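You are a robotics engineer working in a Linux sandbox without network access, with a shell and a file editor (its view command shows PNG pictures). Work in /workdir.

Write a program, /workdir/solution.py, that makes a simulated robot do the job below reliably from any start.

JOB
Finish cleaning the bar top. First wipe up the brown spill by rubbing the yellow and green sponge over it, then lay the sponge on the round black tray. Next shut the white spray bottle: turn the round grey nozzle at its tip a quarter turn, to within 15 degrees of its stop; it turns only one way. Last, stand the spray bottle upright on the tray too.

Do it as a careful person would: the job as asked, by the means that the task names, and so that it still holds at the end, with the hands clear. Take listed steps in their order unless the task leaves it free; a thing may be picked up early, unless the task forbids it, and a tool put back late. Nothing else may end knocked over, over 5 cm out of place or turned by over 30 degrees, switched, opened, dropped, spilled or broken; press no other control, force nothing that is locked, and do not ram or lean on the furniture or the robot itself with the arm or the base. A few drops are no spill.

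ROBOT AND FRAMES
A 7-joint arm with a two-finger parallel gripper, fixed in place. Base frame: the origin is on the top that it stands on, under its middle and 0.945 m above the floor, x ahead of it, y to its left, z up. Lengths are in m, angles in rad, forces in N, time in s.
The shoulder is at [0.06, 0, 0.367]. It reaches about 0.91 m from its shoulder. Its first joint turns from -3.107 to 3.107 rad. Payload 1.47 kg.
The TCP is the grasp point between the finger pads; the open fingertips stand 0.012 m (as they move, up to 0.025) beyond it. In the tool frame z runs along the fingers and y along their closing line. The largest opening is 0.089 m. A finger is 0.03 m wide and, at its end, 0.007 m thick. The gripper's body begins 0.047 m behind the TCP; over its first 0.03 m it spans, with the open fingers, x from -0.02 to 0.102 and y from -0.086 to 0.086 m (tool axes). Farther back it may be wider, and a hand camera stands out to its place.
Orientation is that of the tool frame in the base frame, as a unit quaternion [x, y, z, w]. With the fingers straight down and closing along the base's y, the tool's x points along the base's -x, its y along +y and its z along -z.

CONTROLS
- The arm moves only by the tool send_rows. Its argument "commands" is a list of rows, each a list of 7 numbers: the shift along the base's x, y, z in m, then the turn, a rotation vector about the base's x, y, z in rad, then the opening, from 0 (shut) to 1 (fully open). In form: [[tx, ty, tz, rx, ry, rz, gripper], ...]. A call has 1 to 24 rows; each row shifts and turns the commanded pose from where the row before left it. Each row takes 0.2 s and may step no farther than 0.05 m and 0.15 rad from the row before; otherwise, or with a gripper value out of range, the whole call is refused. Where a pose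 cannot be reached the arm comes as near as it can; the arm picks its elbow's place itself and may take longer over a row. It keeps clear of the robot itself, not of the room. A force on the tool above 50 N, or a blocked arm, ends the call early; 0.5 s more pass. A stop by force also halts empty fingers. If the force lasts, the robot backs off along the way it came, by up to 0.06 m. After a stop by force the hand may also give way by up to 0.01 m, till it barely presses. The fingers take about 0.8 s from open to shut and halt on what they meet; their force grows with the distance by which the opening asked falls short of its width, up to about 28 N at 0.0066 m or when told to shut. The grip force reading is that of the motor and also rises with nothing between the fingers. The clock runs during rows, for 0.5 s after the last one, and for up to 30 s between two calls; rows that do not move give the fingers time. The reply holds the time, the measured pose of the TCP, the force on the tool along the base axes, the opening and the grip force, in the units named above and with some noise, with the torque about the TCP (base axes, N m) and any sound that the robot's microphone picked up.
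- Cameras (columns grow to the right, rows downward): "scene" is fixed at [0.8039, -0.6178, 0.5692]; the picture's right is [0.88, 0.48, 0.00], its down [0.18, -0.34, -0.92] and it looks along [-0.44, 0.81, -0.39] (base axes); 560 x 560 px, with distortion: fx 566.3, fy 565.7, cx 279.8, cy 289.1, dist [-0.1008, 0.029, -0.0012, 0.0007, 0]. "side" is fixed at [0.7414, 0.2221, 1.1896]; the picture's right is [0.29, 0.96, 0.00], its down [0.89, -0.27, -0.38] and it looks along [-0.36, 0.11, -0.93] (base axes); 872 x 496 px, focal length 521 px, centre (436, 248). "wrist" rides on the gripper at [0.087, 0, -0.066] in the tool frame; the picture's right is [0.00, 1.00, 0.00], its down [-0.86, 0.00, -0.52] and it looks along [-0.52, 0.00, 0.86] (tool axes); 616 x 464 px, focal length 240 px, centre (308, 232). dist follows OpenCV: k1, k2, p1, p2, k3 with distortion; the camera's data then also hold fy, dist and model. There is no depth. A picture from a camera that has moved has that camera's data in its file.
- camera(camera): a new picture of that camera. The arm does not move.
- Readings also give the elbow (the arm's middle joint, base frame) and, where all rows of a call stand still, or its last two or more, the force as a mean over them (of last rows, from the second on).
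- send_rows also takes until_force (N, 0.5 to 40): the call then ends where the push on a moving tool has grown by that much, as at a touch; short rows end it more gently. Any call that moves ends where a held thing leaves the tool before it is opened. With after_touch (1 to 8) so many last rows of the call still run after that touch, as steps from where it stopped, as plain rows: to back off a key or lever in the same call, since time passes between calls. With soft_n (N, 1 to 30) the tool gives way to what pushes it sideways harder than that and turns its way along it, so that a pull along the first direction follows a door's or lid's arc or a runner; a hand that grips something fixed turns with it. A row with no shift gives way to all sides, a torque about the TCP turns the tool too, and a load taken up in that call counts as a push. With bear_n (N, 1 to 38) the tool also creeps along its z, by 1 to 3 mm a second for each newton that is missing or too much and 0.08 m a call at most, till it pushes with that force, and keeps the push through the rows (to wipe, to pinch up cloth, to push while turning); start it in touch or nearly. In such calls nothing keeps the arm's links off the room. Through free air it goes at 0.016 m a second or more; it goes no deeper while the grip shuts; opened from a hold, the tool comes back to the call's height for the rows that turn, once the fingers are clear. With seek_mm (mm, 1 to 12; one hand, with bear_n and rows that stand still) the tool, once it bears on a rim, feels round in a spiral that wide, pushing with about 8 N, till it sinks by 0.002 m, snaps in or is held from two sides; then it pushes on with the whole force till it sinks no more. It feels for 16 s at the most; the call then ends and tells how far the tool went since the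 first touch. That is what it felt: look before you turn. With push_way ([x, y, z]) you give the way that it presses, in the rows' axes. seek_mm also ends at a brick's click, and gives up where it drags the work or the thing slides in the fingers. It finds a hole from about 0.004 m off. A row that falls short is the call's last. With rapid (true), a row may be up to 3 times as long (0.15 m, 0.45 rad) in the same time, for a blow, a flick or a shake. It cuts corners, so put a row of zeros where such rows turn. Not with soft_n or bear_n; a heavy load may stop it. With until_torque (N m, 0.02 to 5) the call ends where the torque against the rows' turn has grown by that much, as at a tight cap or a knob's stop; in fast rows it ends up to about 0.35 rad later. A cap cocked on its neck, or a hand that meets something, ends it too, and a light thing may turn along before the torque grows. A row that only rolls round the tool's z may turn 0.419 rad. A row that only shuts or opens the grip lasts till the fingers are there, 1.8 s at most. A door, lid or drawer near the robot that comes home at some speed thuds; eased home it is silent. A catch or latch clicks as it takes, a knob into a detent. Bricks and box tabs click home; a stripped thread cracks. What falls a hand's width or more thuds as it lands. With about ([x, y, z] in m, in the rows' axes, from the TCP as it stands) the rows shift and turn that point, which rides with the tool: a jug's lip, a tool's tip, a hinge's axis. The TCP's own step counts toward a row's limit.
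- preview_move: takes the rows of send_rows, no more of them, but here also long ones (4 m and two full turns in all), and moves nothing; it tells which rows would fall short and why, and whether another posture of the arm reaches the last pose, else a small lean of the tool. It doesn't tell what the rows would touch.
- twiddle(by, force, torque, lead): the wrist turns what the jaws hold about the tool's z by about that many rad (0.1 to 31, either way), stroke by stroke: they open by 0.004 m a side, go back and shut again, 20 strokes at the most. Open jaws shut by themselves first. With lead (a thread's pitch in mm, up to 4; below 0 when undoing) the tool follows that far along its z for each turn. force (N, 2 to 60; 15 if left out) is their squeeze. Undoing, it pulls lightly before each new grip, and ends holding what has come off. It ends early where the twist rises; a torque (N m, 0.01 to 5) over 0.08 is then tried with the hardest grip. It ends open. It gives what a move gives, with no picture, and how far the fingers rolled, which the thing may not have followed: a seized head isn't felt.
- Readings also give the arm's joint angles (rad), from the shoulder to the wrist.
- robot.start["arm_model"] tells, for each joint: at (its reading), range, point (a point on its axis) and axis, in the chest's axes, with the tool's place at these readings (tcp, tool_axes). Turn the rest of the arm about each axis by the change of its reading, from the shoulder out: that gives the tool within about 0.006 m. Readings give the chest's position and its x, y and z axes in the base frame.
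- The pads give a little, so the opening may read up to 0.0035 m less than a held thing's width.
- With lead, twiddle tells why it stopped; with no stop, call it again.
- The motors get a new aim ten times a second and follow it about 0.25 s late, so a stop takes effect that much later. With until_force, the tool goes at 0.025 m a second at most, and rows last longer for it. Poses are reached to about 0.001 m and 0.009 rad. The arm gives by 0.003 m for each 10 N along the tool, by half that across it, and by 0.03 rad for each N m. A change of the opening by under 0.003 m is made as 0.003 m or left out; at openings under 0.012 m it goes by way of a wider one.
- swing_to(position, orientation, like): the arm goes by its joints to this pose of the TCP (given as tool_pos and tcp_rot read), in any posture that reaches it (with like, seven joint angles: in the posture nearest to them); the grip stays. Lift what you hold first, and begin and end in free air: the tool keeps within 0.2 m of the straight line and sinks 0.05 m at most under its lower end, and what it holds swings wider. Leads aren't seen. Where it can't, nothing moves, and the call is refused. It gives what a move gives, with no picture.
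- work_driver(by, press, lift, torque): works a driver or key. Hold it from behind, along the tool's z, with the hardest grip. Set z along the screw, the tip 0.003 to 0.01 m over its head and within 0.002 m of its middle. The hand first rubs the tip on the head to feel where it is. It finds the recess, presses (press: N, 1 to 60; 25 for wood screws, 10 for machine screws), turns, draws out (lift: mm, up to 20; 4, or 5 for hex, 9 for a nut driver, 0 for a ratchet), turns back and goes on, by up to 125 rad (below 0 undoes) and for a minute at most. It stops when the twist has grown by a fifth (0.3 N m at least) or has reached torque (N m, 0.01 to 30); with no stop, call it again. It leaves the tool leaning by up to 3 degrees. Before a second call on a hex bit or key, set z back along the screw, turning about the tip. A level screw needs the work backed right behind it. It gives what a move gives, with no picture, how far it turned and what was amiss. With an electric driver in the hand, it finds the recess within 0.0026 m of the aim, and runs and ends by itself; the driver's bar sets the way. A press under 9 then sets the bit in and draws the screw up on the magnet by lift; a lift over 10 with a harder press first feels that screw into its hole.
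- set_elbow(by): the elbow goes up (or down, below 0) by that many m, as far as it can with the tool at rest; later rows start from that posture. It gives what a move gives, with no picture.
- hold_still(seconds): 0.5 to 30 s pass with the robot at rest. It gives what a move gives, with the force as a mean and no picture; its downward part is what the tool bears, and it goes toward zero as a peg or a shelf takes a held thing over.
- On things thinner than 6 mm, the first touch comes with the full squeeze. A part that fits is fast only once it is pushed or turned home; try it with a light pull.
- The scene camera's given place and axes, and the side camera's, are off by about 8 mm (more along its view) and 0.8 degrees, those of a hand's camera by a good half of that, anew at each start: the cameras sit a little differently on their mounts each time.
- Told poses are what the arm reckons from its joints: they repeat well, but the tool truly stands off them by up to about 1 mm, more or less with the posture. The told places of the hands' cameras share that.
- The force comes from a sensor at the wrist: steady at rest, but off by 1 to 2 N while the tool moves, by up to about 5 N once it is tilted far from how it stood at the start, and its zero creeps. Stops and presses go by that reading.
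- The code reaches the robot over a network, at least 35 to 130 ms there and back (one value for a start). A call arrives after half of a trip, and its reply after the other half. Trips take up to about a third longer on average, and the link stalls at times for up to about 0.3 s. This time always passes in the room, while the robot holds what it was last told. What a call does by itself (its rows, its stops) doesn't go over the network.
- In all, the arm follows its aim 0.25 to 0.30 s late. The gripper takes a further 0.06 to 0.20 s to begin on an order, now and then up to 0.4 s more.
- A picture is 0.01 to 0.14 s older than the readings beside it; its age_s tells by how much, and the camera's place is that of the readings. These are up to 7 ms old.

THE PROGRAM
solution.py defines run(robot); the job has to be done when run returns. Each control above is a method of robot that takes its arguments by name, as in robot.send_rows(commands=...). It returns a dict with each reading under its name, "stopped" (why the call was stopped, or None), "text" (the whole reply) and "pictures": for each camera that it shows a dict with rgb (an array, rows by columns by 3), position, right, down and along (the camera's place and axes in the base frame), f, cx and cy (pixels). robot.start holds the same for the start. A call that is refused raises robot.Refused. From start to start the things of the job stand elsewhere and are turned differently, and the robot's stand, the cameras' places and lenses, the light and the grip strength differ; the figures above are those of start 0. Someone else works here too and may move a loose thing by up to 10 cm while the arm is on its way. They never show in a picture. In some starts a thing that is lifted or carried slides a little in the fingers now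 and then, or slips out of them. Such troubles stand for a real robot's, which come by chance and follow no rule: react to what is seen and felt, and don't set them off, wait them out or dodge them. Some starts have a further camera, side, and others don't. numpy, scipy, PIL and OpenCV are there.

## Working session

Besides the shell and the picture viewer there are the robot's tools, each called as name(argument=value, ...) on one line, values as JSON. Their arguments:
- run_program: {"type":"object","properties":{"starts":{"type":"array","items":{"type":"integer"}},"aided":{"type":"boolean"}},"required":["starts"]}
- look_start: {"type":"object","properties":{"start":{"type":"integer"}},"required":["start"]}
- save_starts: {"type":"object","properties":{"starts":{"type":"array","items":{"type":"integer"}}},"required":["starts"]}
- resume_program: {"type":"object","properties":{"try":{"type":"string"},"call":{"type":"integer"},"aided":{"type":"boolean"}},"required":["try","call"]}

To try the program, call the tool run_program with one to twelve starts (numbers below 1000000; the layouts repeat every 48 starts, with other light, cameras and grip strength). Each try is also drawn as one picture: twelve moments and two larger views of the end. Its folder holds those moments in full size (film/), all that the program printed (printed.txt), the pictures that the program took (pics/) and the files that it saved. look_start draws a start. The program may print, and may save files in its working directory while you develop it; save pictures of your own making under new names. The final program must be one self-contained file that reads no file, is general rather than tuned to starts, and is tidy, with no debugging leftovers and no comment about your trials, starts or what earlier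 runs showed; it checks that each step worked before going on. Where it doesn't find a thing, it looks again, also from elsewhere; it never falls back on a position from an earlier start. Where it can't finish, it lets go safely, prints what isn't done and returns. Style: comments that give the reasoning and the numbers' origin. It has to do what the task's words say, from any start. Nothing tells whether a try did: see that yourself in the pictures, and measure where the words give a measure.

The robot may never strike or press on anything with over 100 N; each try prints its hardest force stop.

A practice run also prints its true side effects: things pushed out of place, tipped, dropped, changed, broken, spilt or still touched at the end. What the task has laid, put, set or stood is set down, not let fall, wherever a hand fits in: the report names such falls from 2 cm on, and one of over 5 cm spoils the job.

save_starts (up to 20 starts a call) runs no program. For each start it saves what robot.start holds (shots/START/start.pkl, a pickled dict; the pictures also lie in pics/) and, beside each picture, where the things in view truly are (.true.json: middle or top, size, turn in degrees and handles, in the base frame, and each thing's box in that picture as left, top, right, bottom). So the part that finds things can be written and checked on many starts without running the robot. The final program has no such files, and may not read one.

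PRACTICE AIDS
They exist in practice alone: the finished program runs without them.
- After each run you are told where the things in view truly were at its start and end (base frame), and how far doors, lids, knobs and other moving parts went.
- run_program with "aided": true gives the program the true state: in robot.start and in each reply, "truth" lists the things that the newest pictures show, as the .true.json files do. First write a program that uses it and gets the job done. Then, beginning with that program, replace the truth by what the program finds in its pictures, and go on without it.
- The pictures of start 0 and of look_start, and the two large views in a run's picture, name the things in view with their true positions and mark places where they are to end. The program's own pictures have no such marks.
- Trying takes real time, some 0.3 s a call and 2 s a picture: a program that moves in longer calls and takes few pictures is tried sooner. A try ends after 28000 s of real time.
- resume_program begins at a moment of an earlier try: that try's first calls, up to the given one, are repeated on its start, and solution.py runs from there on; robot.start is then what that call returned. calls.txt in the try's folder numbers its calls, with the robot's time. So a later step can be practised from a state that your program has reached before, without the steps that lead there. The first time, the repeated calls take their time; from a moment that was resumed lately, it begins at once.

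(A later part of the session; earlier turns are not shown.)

View /workdir/dev/v.png

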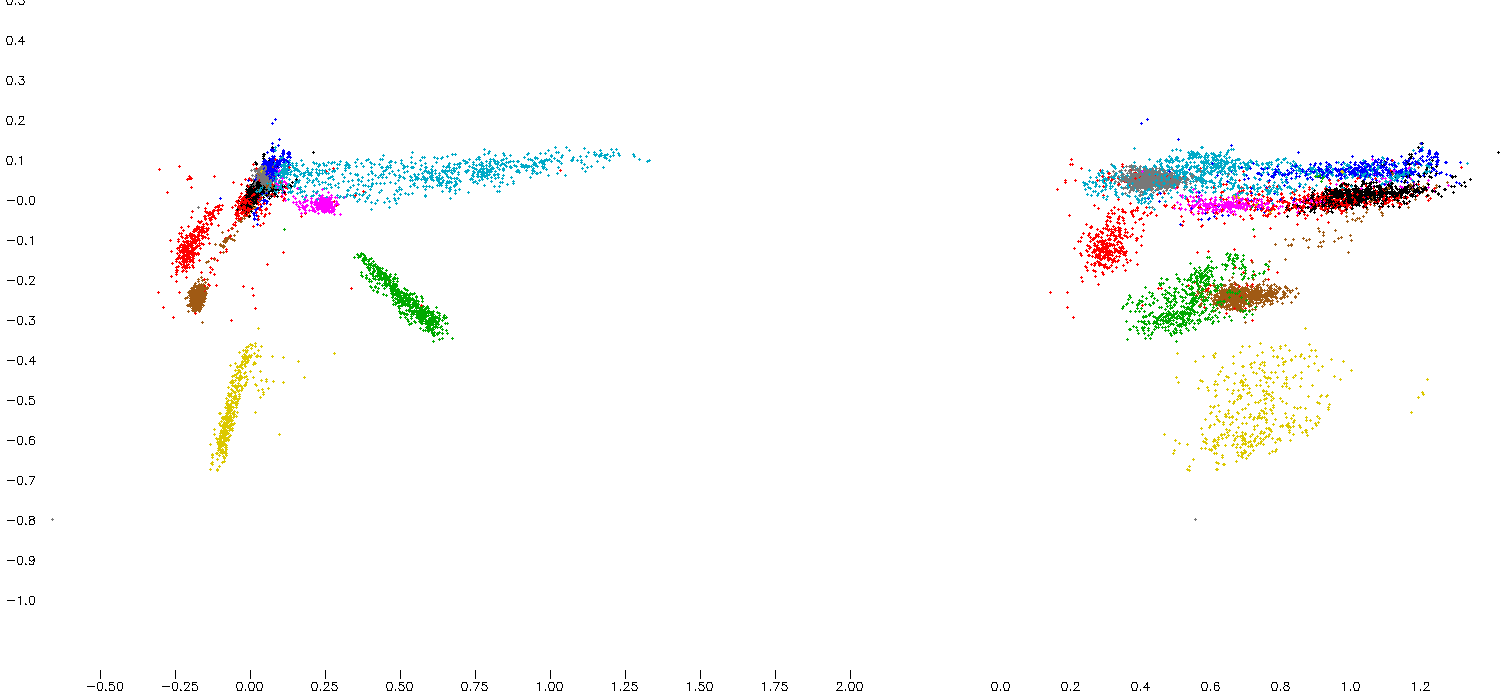

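```bash
cd /workdir/dev; ls -la; wc -l p*.py; cat p00_head.py p10_arm.py
```

```text
total 45680
drwxr-xr-x 2 agent agent     4096 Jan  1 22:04 .
drwxr-xr-x 7 agent agent     4096 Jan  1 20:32 ..
-rw-r--r-- 1 agent agent      125 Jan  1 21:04 aided.sh
-rw-r--r-- 1 agent agent  2045324 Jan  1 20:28 b.png
-rw-r--r-- 1 agent agent   813934 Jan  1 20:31 c.png
-rw-r--r-- 1 agent agent      367 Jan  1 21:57 c1.py
-rw-r--r-- 1 agent agent      706 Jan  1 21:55 c2.py
-rw-r--r-- 1 agent agent     1554 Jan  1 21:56 c3.py
-rw-r--r-- 1 agent agent      969 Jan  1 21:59 c4.py
-rw-r--r-- 1 agent agent      345 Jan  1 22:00 c5.py
-rw-r--r-- 1 agent agent     2218 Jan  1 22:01 c6.py
-rw-r--r-- 1 agent agent      495 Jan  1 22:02 c7.py
-rw-r--r-- 1 agent agent      274 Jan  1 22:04 c8.py
-rw-r--r-- 1 agent agent 21785614 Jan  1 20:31 carve.npz
-rw-r--r-- 1 agent agent     1551 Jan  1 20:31 carve.py
-rw-r--r-- 1 agent agent      268 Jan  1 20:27 common.py
-rw-r--r-- 1 agent agent     1004 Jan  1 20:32 e1.py
-rw-r--r-- 1 agent agent     1941 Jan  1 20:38 e2.py
-rw-r--r-- 1 agent agent     1527 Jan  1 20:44 e3.py
-rw-r--r-- 1 agent agent     2259 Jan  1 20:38 explib.py
-rw-r--r-- 1 agent agent     3735 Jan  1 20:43 expplan.py
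-rw-r--r-- 1 agent agent     2341 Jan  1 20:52 fake.py
-rw-r--r-- 1 agent agent      538 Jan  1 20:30 kin0.py
-rw-r--r-- 1 agent agent    32330 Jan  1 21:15 log.pkl
-rw-r--r-- 1 agent agent  1381154 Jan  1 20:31 o.png
-rw-r--r-- 1 agent agent     1274 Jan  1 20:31 ortho.py
-rw-r--r-- 1 agent agent      262 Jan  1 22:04 p00_head.py
-rw-r--r-- 1 agent agent     8286 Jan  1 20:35 p10_arm.py
-rw-r--r-- 1 agent agent    10481 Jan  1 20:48 p20_room.py
-rw-r--r-- 1 agent agent    10944 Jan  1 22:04 p30_view.py
-rw-r--r-- 1 agent agent     7923 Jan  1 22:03 p31_find.py
-rw-r--r-- 1 agent agent     7880 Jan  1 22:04 p32_bottle.py
-rw-r--r-- 1 agent agent     4771 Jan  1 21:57 p40_hand.py
-rw-r--r-- 1 agent agent    28238 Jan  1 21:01 p50_job.py
-rw-r--r-- 1 agent agent     2159 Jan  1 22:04 pv.py
-rw-r--r-- 1 agent agent     1234 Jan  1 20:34 rect.py
-rw-r--r-- 1 agent agent  3158300 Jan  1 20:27 scene0.png
-rw-r--r-- 1 agent agent  3052138 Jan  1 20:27 scene1.png
-rw-r--r-- 1 agent agent  3058024 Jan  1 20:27 scene2.png
-rw-r--r-- 1 agent agent  3083133 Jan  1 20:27 scene3.png
-rw-r--r-- 1 agent agent      675 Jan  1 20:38 sheet.py
-rw-r--r-- 1 agent agent      771 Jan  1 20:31 showc.py
-rw-r--r-- 1 agent agent  4058336 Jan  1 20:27 side0.png
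-rw-r--r-- 1 agent agent  3991699 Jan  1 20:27 side1.png
-rw-r--r-- 1 agent agent     2737 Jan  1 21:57 spy.py
-rw-r--r-- 1 agent agent      864 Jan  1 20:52 stub.py
-rw-r--r-- 1 agent agent      694 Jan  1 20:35 t1.py
-rw-r--r-- 1 agent agent     1639 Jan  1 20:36 t2.py
-rw-r--r-- 1 agent agent     1117 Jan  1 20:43 t3.py
-rw-r--r-- 1 agent agent      566 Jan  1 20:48 t4.py
-rw-r--r-- 1 agent agent      889 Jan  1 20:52 t5.py
-rw-r--r-- 1 agent agent     1178 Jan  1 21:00 t6.py
-rw-r--r-- 1 agent agent     1602 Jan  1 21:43 t7.py
-rw-r--r-- 1 agent agent     1549 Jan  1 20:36 truthworld.py
-rw-r--r-- 1 agent agent    53552 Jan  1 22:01 v.png
   10 p00_head.py
  179 p10_arm.py
  213 p20_room.py
  229 p30_view.py
  145 p31_find.py
  140 p32_bottle.py
  127 p40_hand.py
  564 p50_job.py
   26 pv.py
 1633 total
from functools import cached_property
from itertools import combinations, product
from typing import NamedTuple

import cv2
import numpy as np
from scipy import ndimage, optimize
from scipy.spatial import ConvexHull
from scipy.spatial.transform import Rotation

# ---------------------------------------------------------------- geometry

EX, EY, EZ = np.eye(3)


def unit(v):
    v = np.asarray(v, float)
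    return v / np.linalg.norm(v, axis=-1, keepdims=True)


def heading(angle):
    """Level unit vector at this angle from the base's x."""
    angle = np.asarray(angle, float)
    return np.stack([np.cos(angle), np.sin(angle), 0 * angle], -1)


def turn(axis, angle):
    """Rotation matrices about one axis, for one angle or an array of them."""
    x, y, z = unit(axis)
    k = np.array([[0, -z, y], [z, 0, -x], [-y, x, 0]])
    angle = np.asarray(angle, float)[..., None, None]
    return np.eye(3) + np.sin(angle) * k + (1 - np.cos(angle)) * (k @ k)


def tool_frame(along, closing):
    """Tool orientation from the fingers' direction and their closing line."""
    z = unit(along)
    y = unit(closing - z * (z @ closing))
    return np.column_stack([np.cross(y, z), y, z])


def apply(rot, v):
    return (rot @ np.asarray(v)[..., None])[..., 0]


def transposed(rot):
    return np.swapaxes(rot, -1, -2)


def wrap(angle, period=2 * np.pi):
    return (angle + period / 2) % period - period / 2


# ---------------------------------------------------------------- the arm

# robot.start["arm_model"] turned back to all readings zero: the arm then points
# straight up and its joints turn about z, y, z, y, z, y, z.
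UPPER_ARM = np.array([0.0525, 0, 0.293])     # shoulder to elbow
FOREARM = np.array([-0.0775, 0, 0.3425])     # elbow to wrist
WRIST_TO_TCP = np.array([-0.076, 0, 0.2467])
TOOL_AT_ZERO = np.diag([-1.0, -1.0, 1.0])
STRETCHED = 0.40                             # joint 4 with the elbow straight

# Balls (x, y, z, radius) round each link's outline as the fixed cameras see it,
# from the shoulder (links 2, 3), the elbow (4) or the wrist (5, 6).
LINK_BALLS = {
    2: [(0, .075, 0, .058), (0, .075, .06, .056), (0, .075, .115, .056), (0, 0, .115, .052)],
    3: [(0, 0, .17, .052), (0, 0, .225, .052), (.02, .015, .27, .056), (.0525, .025, .293, .056)],
    4: [(0, -.075, 0, .056), (0, -.025, 0, .054), (-.04, -.075, .042, .054),
        (-.0775, -.07, .085, .052), (-.0775, -.015, .09, .054), (-.0775, 0, .14, .05)],
    5: [(0, 0, -.16, .05), (0, -.025, -.115, .048), (0, -.05, -.075, .046),
        (0, -.058, -.04, .044), (0, -.052, 0, .048)],
    6: [(0, .02, 0, .052), (-.04, .012, 0, .052), (-.076, 0, 0, .05), (-.076, 0, .045, .047),
        (-.076, 0, .09, .044)],
}
# The gripper's body and its camera, in the tool frame.
BODY_BALLS = [(0, .018, -.115, .04), (0, -.018, -.115, .04), (0, .025, -.078, .03),
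              (0, -.025, -.078, .03), (.05, 0, -.105, .022),
              (.087, .008, -.076, .024), (.087, -.008, -.076, .024)]
MAX_GAP = 0.089
FINGER_WIDTH = 0.03


def fingertip(gap):
    """How far the tips stand beyond the TCP: each finger rides on a 0.055 m
    link, which gives the stated 0.012 m when open and 0.025 m near shut."""
    return np.sqrt(0.055 ** 2 - (0.0355 - (MAX_GAP - gap) / 2) ** 2) - 0.030


def hand_balls(gap):
    """Balls round the hand, in the tool frame, at this opening."""
    tip = fingertip(gap)
    balls = list(BODY_BALLS)
    for side in (-1, 1):
        balls += [(x, side * (gap / 2 + .004), tip - back, .007)
                  for x in (-.009, .009) for back in (.006, .02, .034)]
        balls += [(0, side * (gap / 2 + .014), tip - .048, .018),
                  (0, side * (gap / 2 + .024), tip - .066, .02),
                  (0, side * (gap / 4 + .04), -.08, .02)]
    return np.array(balls)


class Arm:
    """Kinematics, for whole arrays of postures at once."""

    def __init__(self, start):
        self.shoulder = np.array(start["chest position"]) + start["arm_model"]["point"][1]
        self.low, self.high = np.array(start["arm_model"]["range"]).T

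    def links(self, q):
        """Each link's orientation, a point on each joint's axis, and the TCP."""
        rots = [turn(EZ, q[..., 0])]
        for i in range(1, 7):
            rots.append(rots[-1] @ turn(EY if i % 2 else EZ, q[..., i]))
        shoulder = self.shoulder + 0 * q[..., :3]
        elbow = shoulder + rots[2] @ UPPER_ARM
        wrist = elbow + rots[3] @ FOREARM
        tcp = wrist + rots[5] @ WRIST_TO_TCP
        return rots, [shoulder, shoulder, shoulder, elbow, wrist, wrist, tcp]

    def pose(self, q):
        rots, points = self.links(np.asarray(q, float))
        return points[6], rots[6] @ TOOL_AT_ZERO

    def balls(self, q, hand):
        """Centres and radii of all balls: the links' first, then those of `hand`."""
        rots, points = self.links(q)
        parts = [(rots[k - 1], points[k - 1], np.array(b)) for k, b in LINK_BALLS.items()]
        parts.append((rots[6] @ TOOL_AT_ZERO, points[6], hand))
        centres = [p[..., None, :] + b[:, :3] @ transposed(r) for r, p, b in parts]
        return np.concatenate(centres, -2), np.concatenate([b[:, 3] for _, _, b in parts])

    def slack(self, q):
        """Angle left to the nearest joint limit or to the straight elbow."""
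        return np.minimum(np.minimum(q - self.low, self.high - q).min(-1), q[..., 3] - STRETCHED)

    def postures(self, pos, rot, count=48):
        """Postures for each of the poses, and the index of the pose of each.
        Joint 7 is sampled. It fixes the wrist, whose distance fixes joint 4;
        the elbow then swings round till axes 5 and 6 are square."""
        pos, rot = np.reshape(pos, (-1, 3)), np.reshape(rot, (-1, 3, 3))
        index = np.repeat(np.arange(len(pos)), count)
        q7 = np.tile(np.linspace(self.low[6], self.high[6], count + 2)[1:-1], len(pos))
        r6 = rot[index] @ TOOL_AT_ZERO @ turn(EZ, -q7)
        reach = pos[index] - r6 @ WRIST_TO_TCP - self.shoulder
        a, b = np.linalg.norm(UPPER_ARM), np.linalg.norm(FOREARM)
        cosine = ((reach ** 2).sum(1) - a * a - b * b) / (2 * a * b)
        index, q7, r6, reach, cosine = (v[abs(cosine) < 1] for v in (index, q7, r6, reach, cosine))
        q4 = STRETCHED + np.arccos(cosine)
        bend = turn(EY, q4)
        own = unit(UPPER_ARM + bend @ FOREARM)
        own_up = np.cross(own, EY)
        line, axis5, axis6 = unit(reach), bend[:, :, 2], r6[:, :, 1]
        lean = (axis6 * line).sum(1)
        across = unit(axis6 - lean[:, None] * line)
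        swing = -(axis5 * own).sum(1) * lean / ((axis5 * own_up).sum(1) * np.sqrt(1 - lean ** 2))
        found = []
        for side in (-1, 1):
            rest = side * np.sqrt(np.maximum(0, 1 - swing ** 2))
            up = swing[:, None] * across + rest[:, None] * np.cross(line, across)
            r3 = (np.stack([line, np.cross(up, line), up], -1)
                  @ np.stack([own, EY + 0 * own, own_up], -2))
            m = transposed(r3 @ bend) @ r6
            q5, q6 = np.arctan2(-m[:, 0, 1], m[:, 1, 1]), np.arctan2(-m[:, 2, 0], m[:, 2, 2])
            for s in (-1, 1):
                found.append(np.column_stack([
                    np.arctan2(s * r3[:, 1, 2], s * r3[:, 0, 2]),
                    s * np.arccos(np.clip(r3[:, 2, 2], -1, 1)),
                    np.arctan2(s * r3[:, 2, 1], -s * r3[:, 2, 0]), q4, q5, q6, q7]))
        q, index = np.concatenate(found), np.tile(index, 4)
        good = np.tile(abs(swing) < 1, 4) & (self.slack(q) > 0)
        return q[good], index[good]

    def step(self, q, pos, rot, rounds=3):
        """Go on to a nearby pose with the least joint motion, as rows do.
        Gives the new postures and how far each falls short."""
        for last in [False] * rounds + [True]:
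            rots, points = self.links(q)
            m = rot @ transposed(rots[6] @ TOOL_AT_ZERO)
            spin = np.stack([m[..., 2, 1] - m[..., 1, 2], m[..., 0, 2] - m[..., 2, 0],
                             m[..., 1, 0] - m[..., 0, 1]], -1) / 2
            miss = np.concatenate([pos - points[6], 0.3 * spin], -1)
            if last:
                return q, np.linalg.norm(miss, axis=-1)
            axes = np.stack([r[..., 1 if i % 2 else 2] for i, r in enumerate(rots)], -2)
            levers = points[6][..., None, :] - np.stack(points, -2)
            jac = np.concatenate([np.cross(axes, levers), 0.3 * axes], -1)
            gram = transposed(jac) @ jac + 2e-5 * np.eye(6)
            q = q + np.clip((jac @ np.linalg.solve(gram, miss[..., None]))[..., 0], -0.4, 0.4)
```

```bash
cd /workdir/dev; cat p20_room.py p40_hand.py
```

```text
# ---------------------------------------------------------------- the things

# Sizes of the job's things, measured from rectified close views.
SPONGE = np.array([0.09, 0.06, 0.032])
SCOURER = 0.007                  # thickness of its green layer
TRAY_RADIUS, TRAY_RIM, TRAY_FLOOR = 0.175, 0.024, 0.004
TRAY_FLAT = 0.15                 # radius of the level part
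# The bottle's frame: origin on the bar under the neck, x from nozzle to tail.
NOZZLE_Z, NOZZLE_RADIUS = 0.259, 0.012
NOZZLE_TIP, NOZZLE_ROOT = -0.0605, -0.046
NECK_Z, COLLAR_Z = 0.19, 0.216
BOTTLE_BOXES = np.array([        # body, shoulder, neck, head, trigger and tail
    [(-.052, -.029, 0), (.052, .029, .115)], [(-.036, -.024, 0), (.036, .024, .15)],
    [(-.02, -.018, 0), (.02, .018, .228)], [(-.061, -.012, .238), (.042, .012, .271)],
    [(-.05, -.006, .198), (.042, .006, .24)]])
BOTTLE_BALLS = np.array([(x, 0, z, .031) for x in (-.024, .024) for z in (.031, .07, .11)]
                        + [(-.04, 0, .25, .022), (.02, 0, .25, .022)])
# The robot's own stand: the plate it is bolted to, and the camera pole on it.
PLATE = np.array([(-0.135, -0.135, 0.0), (0.15, 0.22, 0.102)])
POLE, POLE_RADIUS, COLUMN_RADIUS = np.array([-0.1, 0.17]), 0.04, 0.06
TALLEST = 0.36                   # nothing on the bar is taller than a spirit bottle


class Thing(NamedTuple):
    """Something that rests on the bar or the tray."""
    place: np.ndarray            # middle of its underside
    yaw: float = 0.0
    rest: str = "flat"           # for the sponge: which face it lies on

    def to_base(self, points):
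        return self.place + np.asarray(points) @ turn(EZ, self.yaw).T

    def to_own(self, points):
        return (points - self.place) @ turn(EZ, self.yaw)


def level_distance(a, b):
    return np.linalg.norm((np.asarray(a) - b)[..., :2], axis=-1)


def box_distance(points, low, high):
    out = np.maximum(low - points, points - high)
    return np.linalg.norm(np.maximum(out, 0), axis=-1) + np.minimum(out.max(-1), 0)


# ---------------------------------------------------------------- planning

N_LINK = sum(len(balls) for balls in LINK_BALLS.values())
N_UPPER = len(LINK_BALLS[2]) + len(LINK_BALLS[3])
N_BODY = N_LINK + len(BODY_BALLS)
# The hand's place is known to a millimetre or two, the elbow's only to about
# 0.02 m, so the hand's clearance counts for that much more.
HAND_BONUS = 0.02
ROOMY = 0.055                    # more clearance than this earns nothing
TIGHT = 0.022                    # less than this rules a plan out
MIN_SLACK = 0.16                 # nearer a limit, rows start to shift the elbow


class Trouble(Exception):
    """A step did not work; it may be tried again after a new look."""


class Stage(NamedTuple):
    """The state of the hand at one pose of a plan."""
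    gap: float
    held: np.ndarray = np.zeros((0, 4))   # balls round a held thing, tool frame
    touch: str = ""                       # "bar" or "bottle": what fingers may touch
    carrying_bottle: bool = False


class Plan(NamedTuple):
    index: int                   # which of the candidate paths
    posture: np.ndarray          # at its first pose
    clearance: float


class Room:
    """What the arm must keep clear of, and plans that do so."""

    GRID_LOW, GRID_STEP = np.array([-0.3, -1.05, 0.0]), 0.01
    GRID_SHAPE = (146, 211, 46)

    def __init__(self, arm):
        self.arm = arm
        self.clutter = None      # grid of distances, once the bar has been surveyed
        self.bottle = self.tray = None
        self.random = np.random.default_rng(0)

    def clutter_distance(self, points):
        if self.clutter is None:
            return np.hypot(np.maximum(points[..., 2] - TALLEST, 0),
                            np.maximum(0.25 - level_distance(points, self.arm.shoulder), 0))
        cells = np.moveaxis((points - self.GRID_LOW) / self.GRID_STEP, -1, 0)
        above = np.maximum(cells[2] - self.GRID_SHAPE[2] + 1, 0) * self.GRID_STEP
        return ndimage.map_coordinates(self.clutter, cells, order=1, mode="nearest") + above

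    def fixed_distance(self, points):
        """Distance to everything but the bar top, the bottle and the arm."""
        d = np.minimum(self.clutter_distance(points), box_distance(points, *PLATE))
        d = np.minimum(d, np.linalg.norm(points[..., :2] - POLE, axis=-1) - POLE_RADIUS)
        if self.tray is not None:
            off_rim = abs(level_distance(points, self.tray.place) - TRAY_RADIUS + 0.008) - 0.008
            d = np.minimum(d, np.hypot(np.maximum(off_rim, 0),
                                       np.maximum(points[..., 2] - TRAY_RIM, 0)))
        return d

    def bottle_distance(self, points):
        own = self.bottle.to_own(points)
        return np.min([box_distance(own, *box) for box in BOTTLE_BOXES], 0)

    def clearance(self, q, stage):
        """The least clearance of arm, hand and load, for each posture."""
        centre, radius = self.arm.balls(q, np.vstack([hand_balls(stage.gap), stage.held]))
        d = self.fixed_distance(centre)
        upto = N_BODY if stage.touch == "bar" or stage.carrying_bottle else None
        d[..., :upto] = np.minimum(d[..., :upto], centre[..., :upto, 2])
        if self.bottle is not None and not stage.carrying_bottle:
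            upto = N_BODY if stage.touch == "bottle" else None
            d[..., :upto] = np.minimum(d[..., :upto], self.bottle_distance(centre[..., :upto, :]))
        outer = centre[..., N_UPPER:, :]
        column = np.hypot(level_distance(outer, self.arm.shoulder),
                          np.maximum(outer[..., 2] - self.arm.shoulder[2], 0)) - COLUMN_RADIUS
        d[..., N_UPPER:] = np.minimum(d[..., N_UPPER:], column)
        d[..., N_LINK:] += HAND_BONUS
        # The upper arm against the wrist and all beyond it.
        first = N_LINK - len(LINK_BALLS[6])
        apart = np.linalg.norm(centre[..., first:, None, :] - centre[..., None, :N_UPPER, :], axis=-1)
        d[..., first:] = np.minimum(d[..., first:], (apart - radius[:N_UPPER]).min(-1))
        return (d - radius).min(-1)

    def plan(self, paths, stages, now, costs=0.0, start=None):
        """The best of several tool paths (lists of poses, one per stage) and
        the posture to begin it in, or None. Each is followed from many
        postures, or from `start` alone. Clearance counts most, then room in the
        joints, then nearness to the posture `now`; `costs` are in metres."""
        pos = np.array([[p for p, _ in path] for path in paths])
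        rot = np.array([[r for _, r in path] for path in paths])
        if start is None:
            first, index = self.arm.postures(pos[:, 0], rot[:, 0])
        else:
            first, index = np.tile(start, (len(paths), 1)), np.arange(len(paths))
        q, slack, clear = first, self.arm.slack(first), np.full(len(first), ROOMY)
        least_slack = MIN_SLACK if start is None else MIN_SLACK / 2
        for k, stage in enumerate(stages):
            q, miss = self.arm.step(q, pos[index, k], rot[index, k])
            slack = np.minimum(slack, np.where(miss < 0.001, self.arm.slack(q), 0))
            first, index, q, slack, clear = (
                v[slack > least_slack] for v in (first, index, q, slack, clear))
            if len(q):
                clear = np.minimum(clear, self.clearance(q, stage))
            first, index, q, slack, clear = (
                v[clear > (TIGHT if start is None else TIGHT / 2)]
                for v in (first, index, q, slack, clear))
            if not len(q):
                return None
        merit = (clear + 0.04 * np.minimum(slack, 0.45) - (costs + np.zeros(len(paths)))[index]
                 - 0.003 * np.linalg.norm(first - now, axis=1))
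        best = merit.argmax()
        return Plan(index[best], first[best], clear[best])

    def route(self, start, goal, stage):
        """Postures between which the joints can move linearly in free air
        (two random trees, grown till they meet, then pulled straight)."""
        ends = np.array([start, goal])
        at_ends = self.clearance(ends, stage) - 0.004
        end_slack = min(0.08, self.arm.slack(ends).min() - 0.01)

        def last_free(a, b):
            """The share of the way from a to b that is free."""
            share = np.linspace(0, 1, int(abs(a - b).max() / 0.04) + 2)
            q = a + share[:, None] * (b - a)
            # Ask for 0.045 m, and for less only next to an end that has less.
            from_ends = np.linalg.norm(q[:, None] - ends, axis=-1)
            need = np.minimum(0.045, (at_ends + 0.025 * from_ends).min(1))
            bad = (self.clearance(q, stage) < need) | (self.arm.slack(q) < end_slack)
            return share[max(bad.argmax() - 2, 0)] if bad.any() else 1.0

        trees = [[[start]], [[goal]]]            # each node is its way from the root
        way = [start, goal] if last_free(start, goal) == 1 else None
        for k in range(1500):
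            if way:
                break
            aim = (start + self.random.random() * (goal - start)
                   + self.random.normal(size=7) * min(0.3 + k / 60, 1.5))
            aim = np.clip(aim, self.arm.low + 0.1, self.arm.high - 0.1)
            reached = []
            for tree in (trees[k % 2], trees[1 - k % 2]):
                node = min(tree, key=lambda n: np.abs(n[-1] - aim).sum())
                share = last_free(node[-1], aim)
                if share == 0:
                    break
                aim = node[-1] + share * (aim - node[-1])
                tree.append(node + [aim])
                reached.append(tree[-1])
            if len(reached) == 2 and share == 1:
                way = reached[k % 2] + reached[1 - k % 2][-2::-1]
        if not way:
            raise Trouble("no free way for the arm")
        for _ in range(60):
            if len(way) == 2:
                break
            i, j = sorted(self.random.choice(len(way) - 1, 2, replace=False))
            a, b = (way[n] + self.random.choice([0, 0.5, 1]) * (way[n + 1] - way[n]) for n in (i, j))
            if last_free(a, b) == 1:
                way = way[:i + 1] + [a, b] + way[j + 1:]
                way = [q for n, q in enumerate(way) if n == 0 or abs(q - way[n - 1]).max() > 1e-9]
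        kept = [0]
        while kept[-1] < len(way) - 1:
            kept.append(next(j for j in range(len(way) - 1, kept[-1], -1)
                             if j == kept[-1] + 1 or last_free(way[kept[-1]], way[j]) == 1))
        return [way[j] for j in kept[1:]]


# ---------------------------------------------------------------- moving

def between(a, b, share):
    """The pose that far along the straight way from pose a to pose b."""
    spin = Rotation.from_matrix(b[1] @ a[1].T).as_rotvec()
    return a[0] + share * (b[0] - a[0]), Rotation.from_rotvec(share * spin).as_matrix() @ a[1]


def pose_change(a, b):
    return b[0] - a[0], Rotation.from_matrix(b[1] @ a[1].T).as_rotvec()


def shifted(pose, by):
    return pose[0] + by, pose[1]


def backed_off(pose, distance):
    return shifted(pose, -distance * pose[1][:, 2])


class Hand:
    """The robot's controls, in terms of poses, postures and openings."""

    ROW_TIME = 0.2

    def __init__(self, robot, arm, room):
        self.robot, self.arm, self.room = robot, arm, room
        self.reading = robot.start
        self.opening = MAX_GAP
        self.mount = Mount()

    @property
    def pose(self):
        return (np.array(self.reading["tool_pos"]),
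                Rotation.from_quat(self.reading["tcp_rot"]).as_matrix())

    @property
    def posture(self):
        return np.array(self.reading["joint angles"])

    @property
    def gap(self):
        return self.reading["finger_gap"]

    @property
    def squeeze(self):
        return self.reading["gripper_force"]

    def call(self, control, **arguments):
        try:
            self.reading = getattr(self.robot, control)(**arguments)
        except self.robot.Refused as refusal:
            raise Trouble(f"{control} was refused: {refusal}") from refusal
        return self.reading["stopped"]

    def send(self, steps, **options):
        """Run rows of shift and turn; gives the reason if they ended early."""
        rows = [[*map(float, step), self.opening / MAX_GAP] for step in steps]
        for first in range(0, len(rows), 24):
            stopped = self.call("send_rows", commands=rows[first:first + 24], **options)
            if stopped:
                return stopped
        return None

    def follow(self, poses, speed=0.1, spin=0.45, origin=None, **options):
        """Go straight from pose to pose, at these speeds (m/s, rad/s). With
        `origin` the steps are taken as if the tool began there."""
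        steps = []
        for a, b in zip([origin or self.pose] + list(poses), poses):
            shift, twist = pose_change(a, b)
            seconds = max(np.linalg.norm(shift) / speed, np.linalg.norm(twist) / spin)
            count = int(seconds / self.ROW_TIME) + 1
            steps += [np.concatenate([shift, twist]) / count] * count
        return self.send(steps, **options)

    def move(self, poses, **options):
        """Like follow, where nothing should end the move early."""
        stopped = self.follow(poses, **options)
        if stopped:
            raise Trouble(f"a move ended early: {stopped}")

    def grip(self, opening):
        if opening != self.opening or abs(self.gap - opening) > 0.004:
            self.opening = opening
            self.send(np.zeros((2, 6)))

    def load(self):
        """The downward force on the tool, as a mean at rest."""
        return -np.mean([self.rest()["ft_force"][2] for _ in range(2)])

    def rest(self):
        self.call("hold_still", seconds=0.5)
        return self.reading

    def travel(self, goal, stage=None):
        """Bring the arm into a posture through free air. Short swings keep
        the robot on the planned line; if it strays, the way is planned anew."""
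        stage = stage or Stage(self.gap)
        for _ in range(4):
            if abs(self.posture - goal).max() < 0.01:
                return
            if all(self.swing(corner) for corner in self.room.route(self.posture, goal, stage)):
                return
        raise Trouble("the arm does not take the planned posture")

    def swing(self, goal):
        start = self.posture
        weights = np.array([1, 1, 1, 1, 0.7, 0.7, 0.4])   # wrist joints sweep less
        count = int((abs(goal - start) * weights).max() / 0.7) + 1
        for q in np.linspace(start, goal, count + 1)[1:]:
            pos, rot = self.arm.pose(q)
            stopped = self.call("swing_to", position=pos.tolist(), like=q.tolist(),
                                orientation=Rotation.from_matrix(rot).as_quat().tolist())
            if stopped:
                raise Trouble(f"a swing ended early: {stopped}")
            if abs(self.posture - q).max() > 0.25:
                return False
        return True

    def picture(self):
        """A view from the hand camera, once the arm has settled."""
        self.rest()
        picture = self.robot.camera(camera="wrist")["pictures"]["wrist"]
        return View(picture, self.mount, self.pose, self.gap,
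                    self.arm.balls(self.posture, hand_balls(self.gap)))
```

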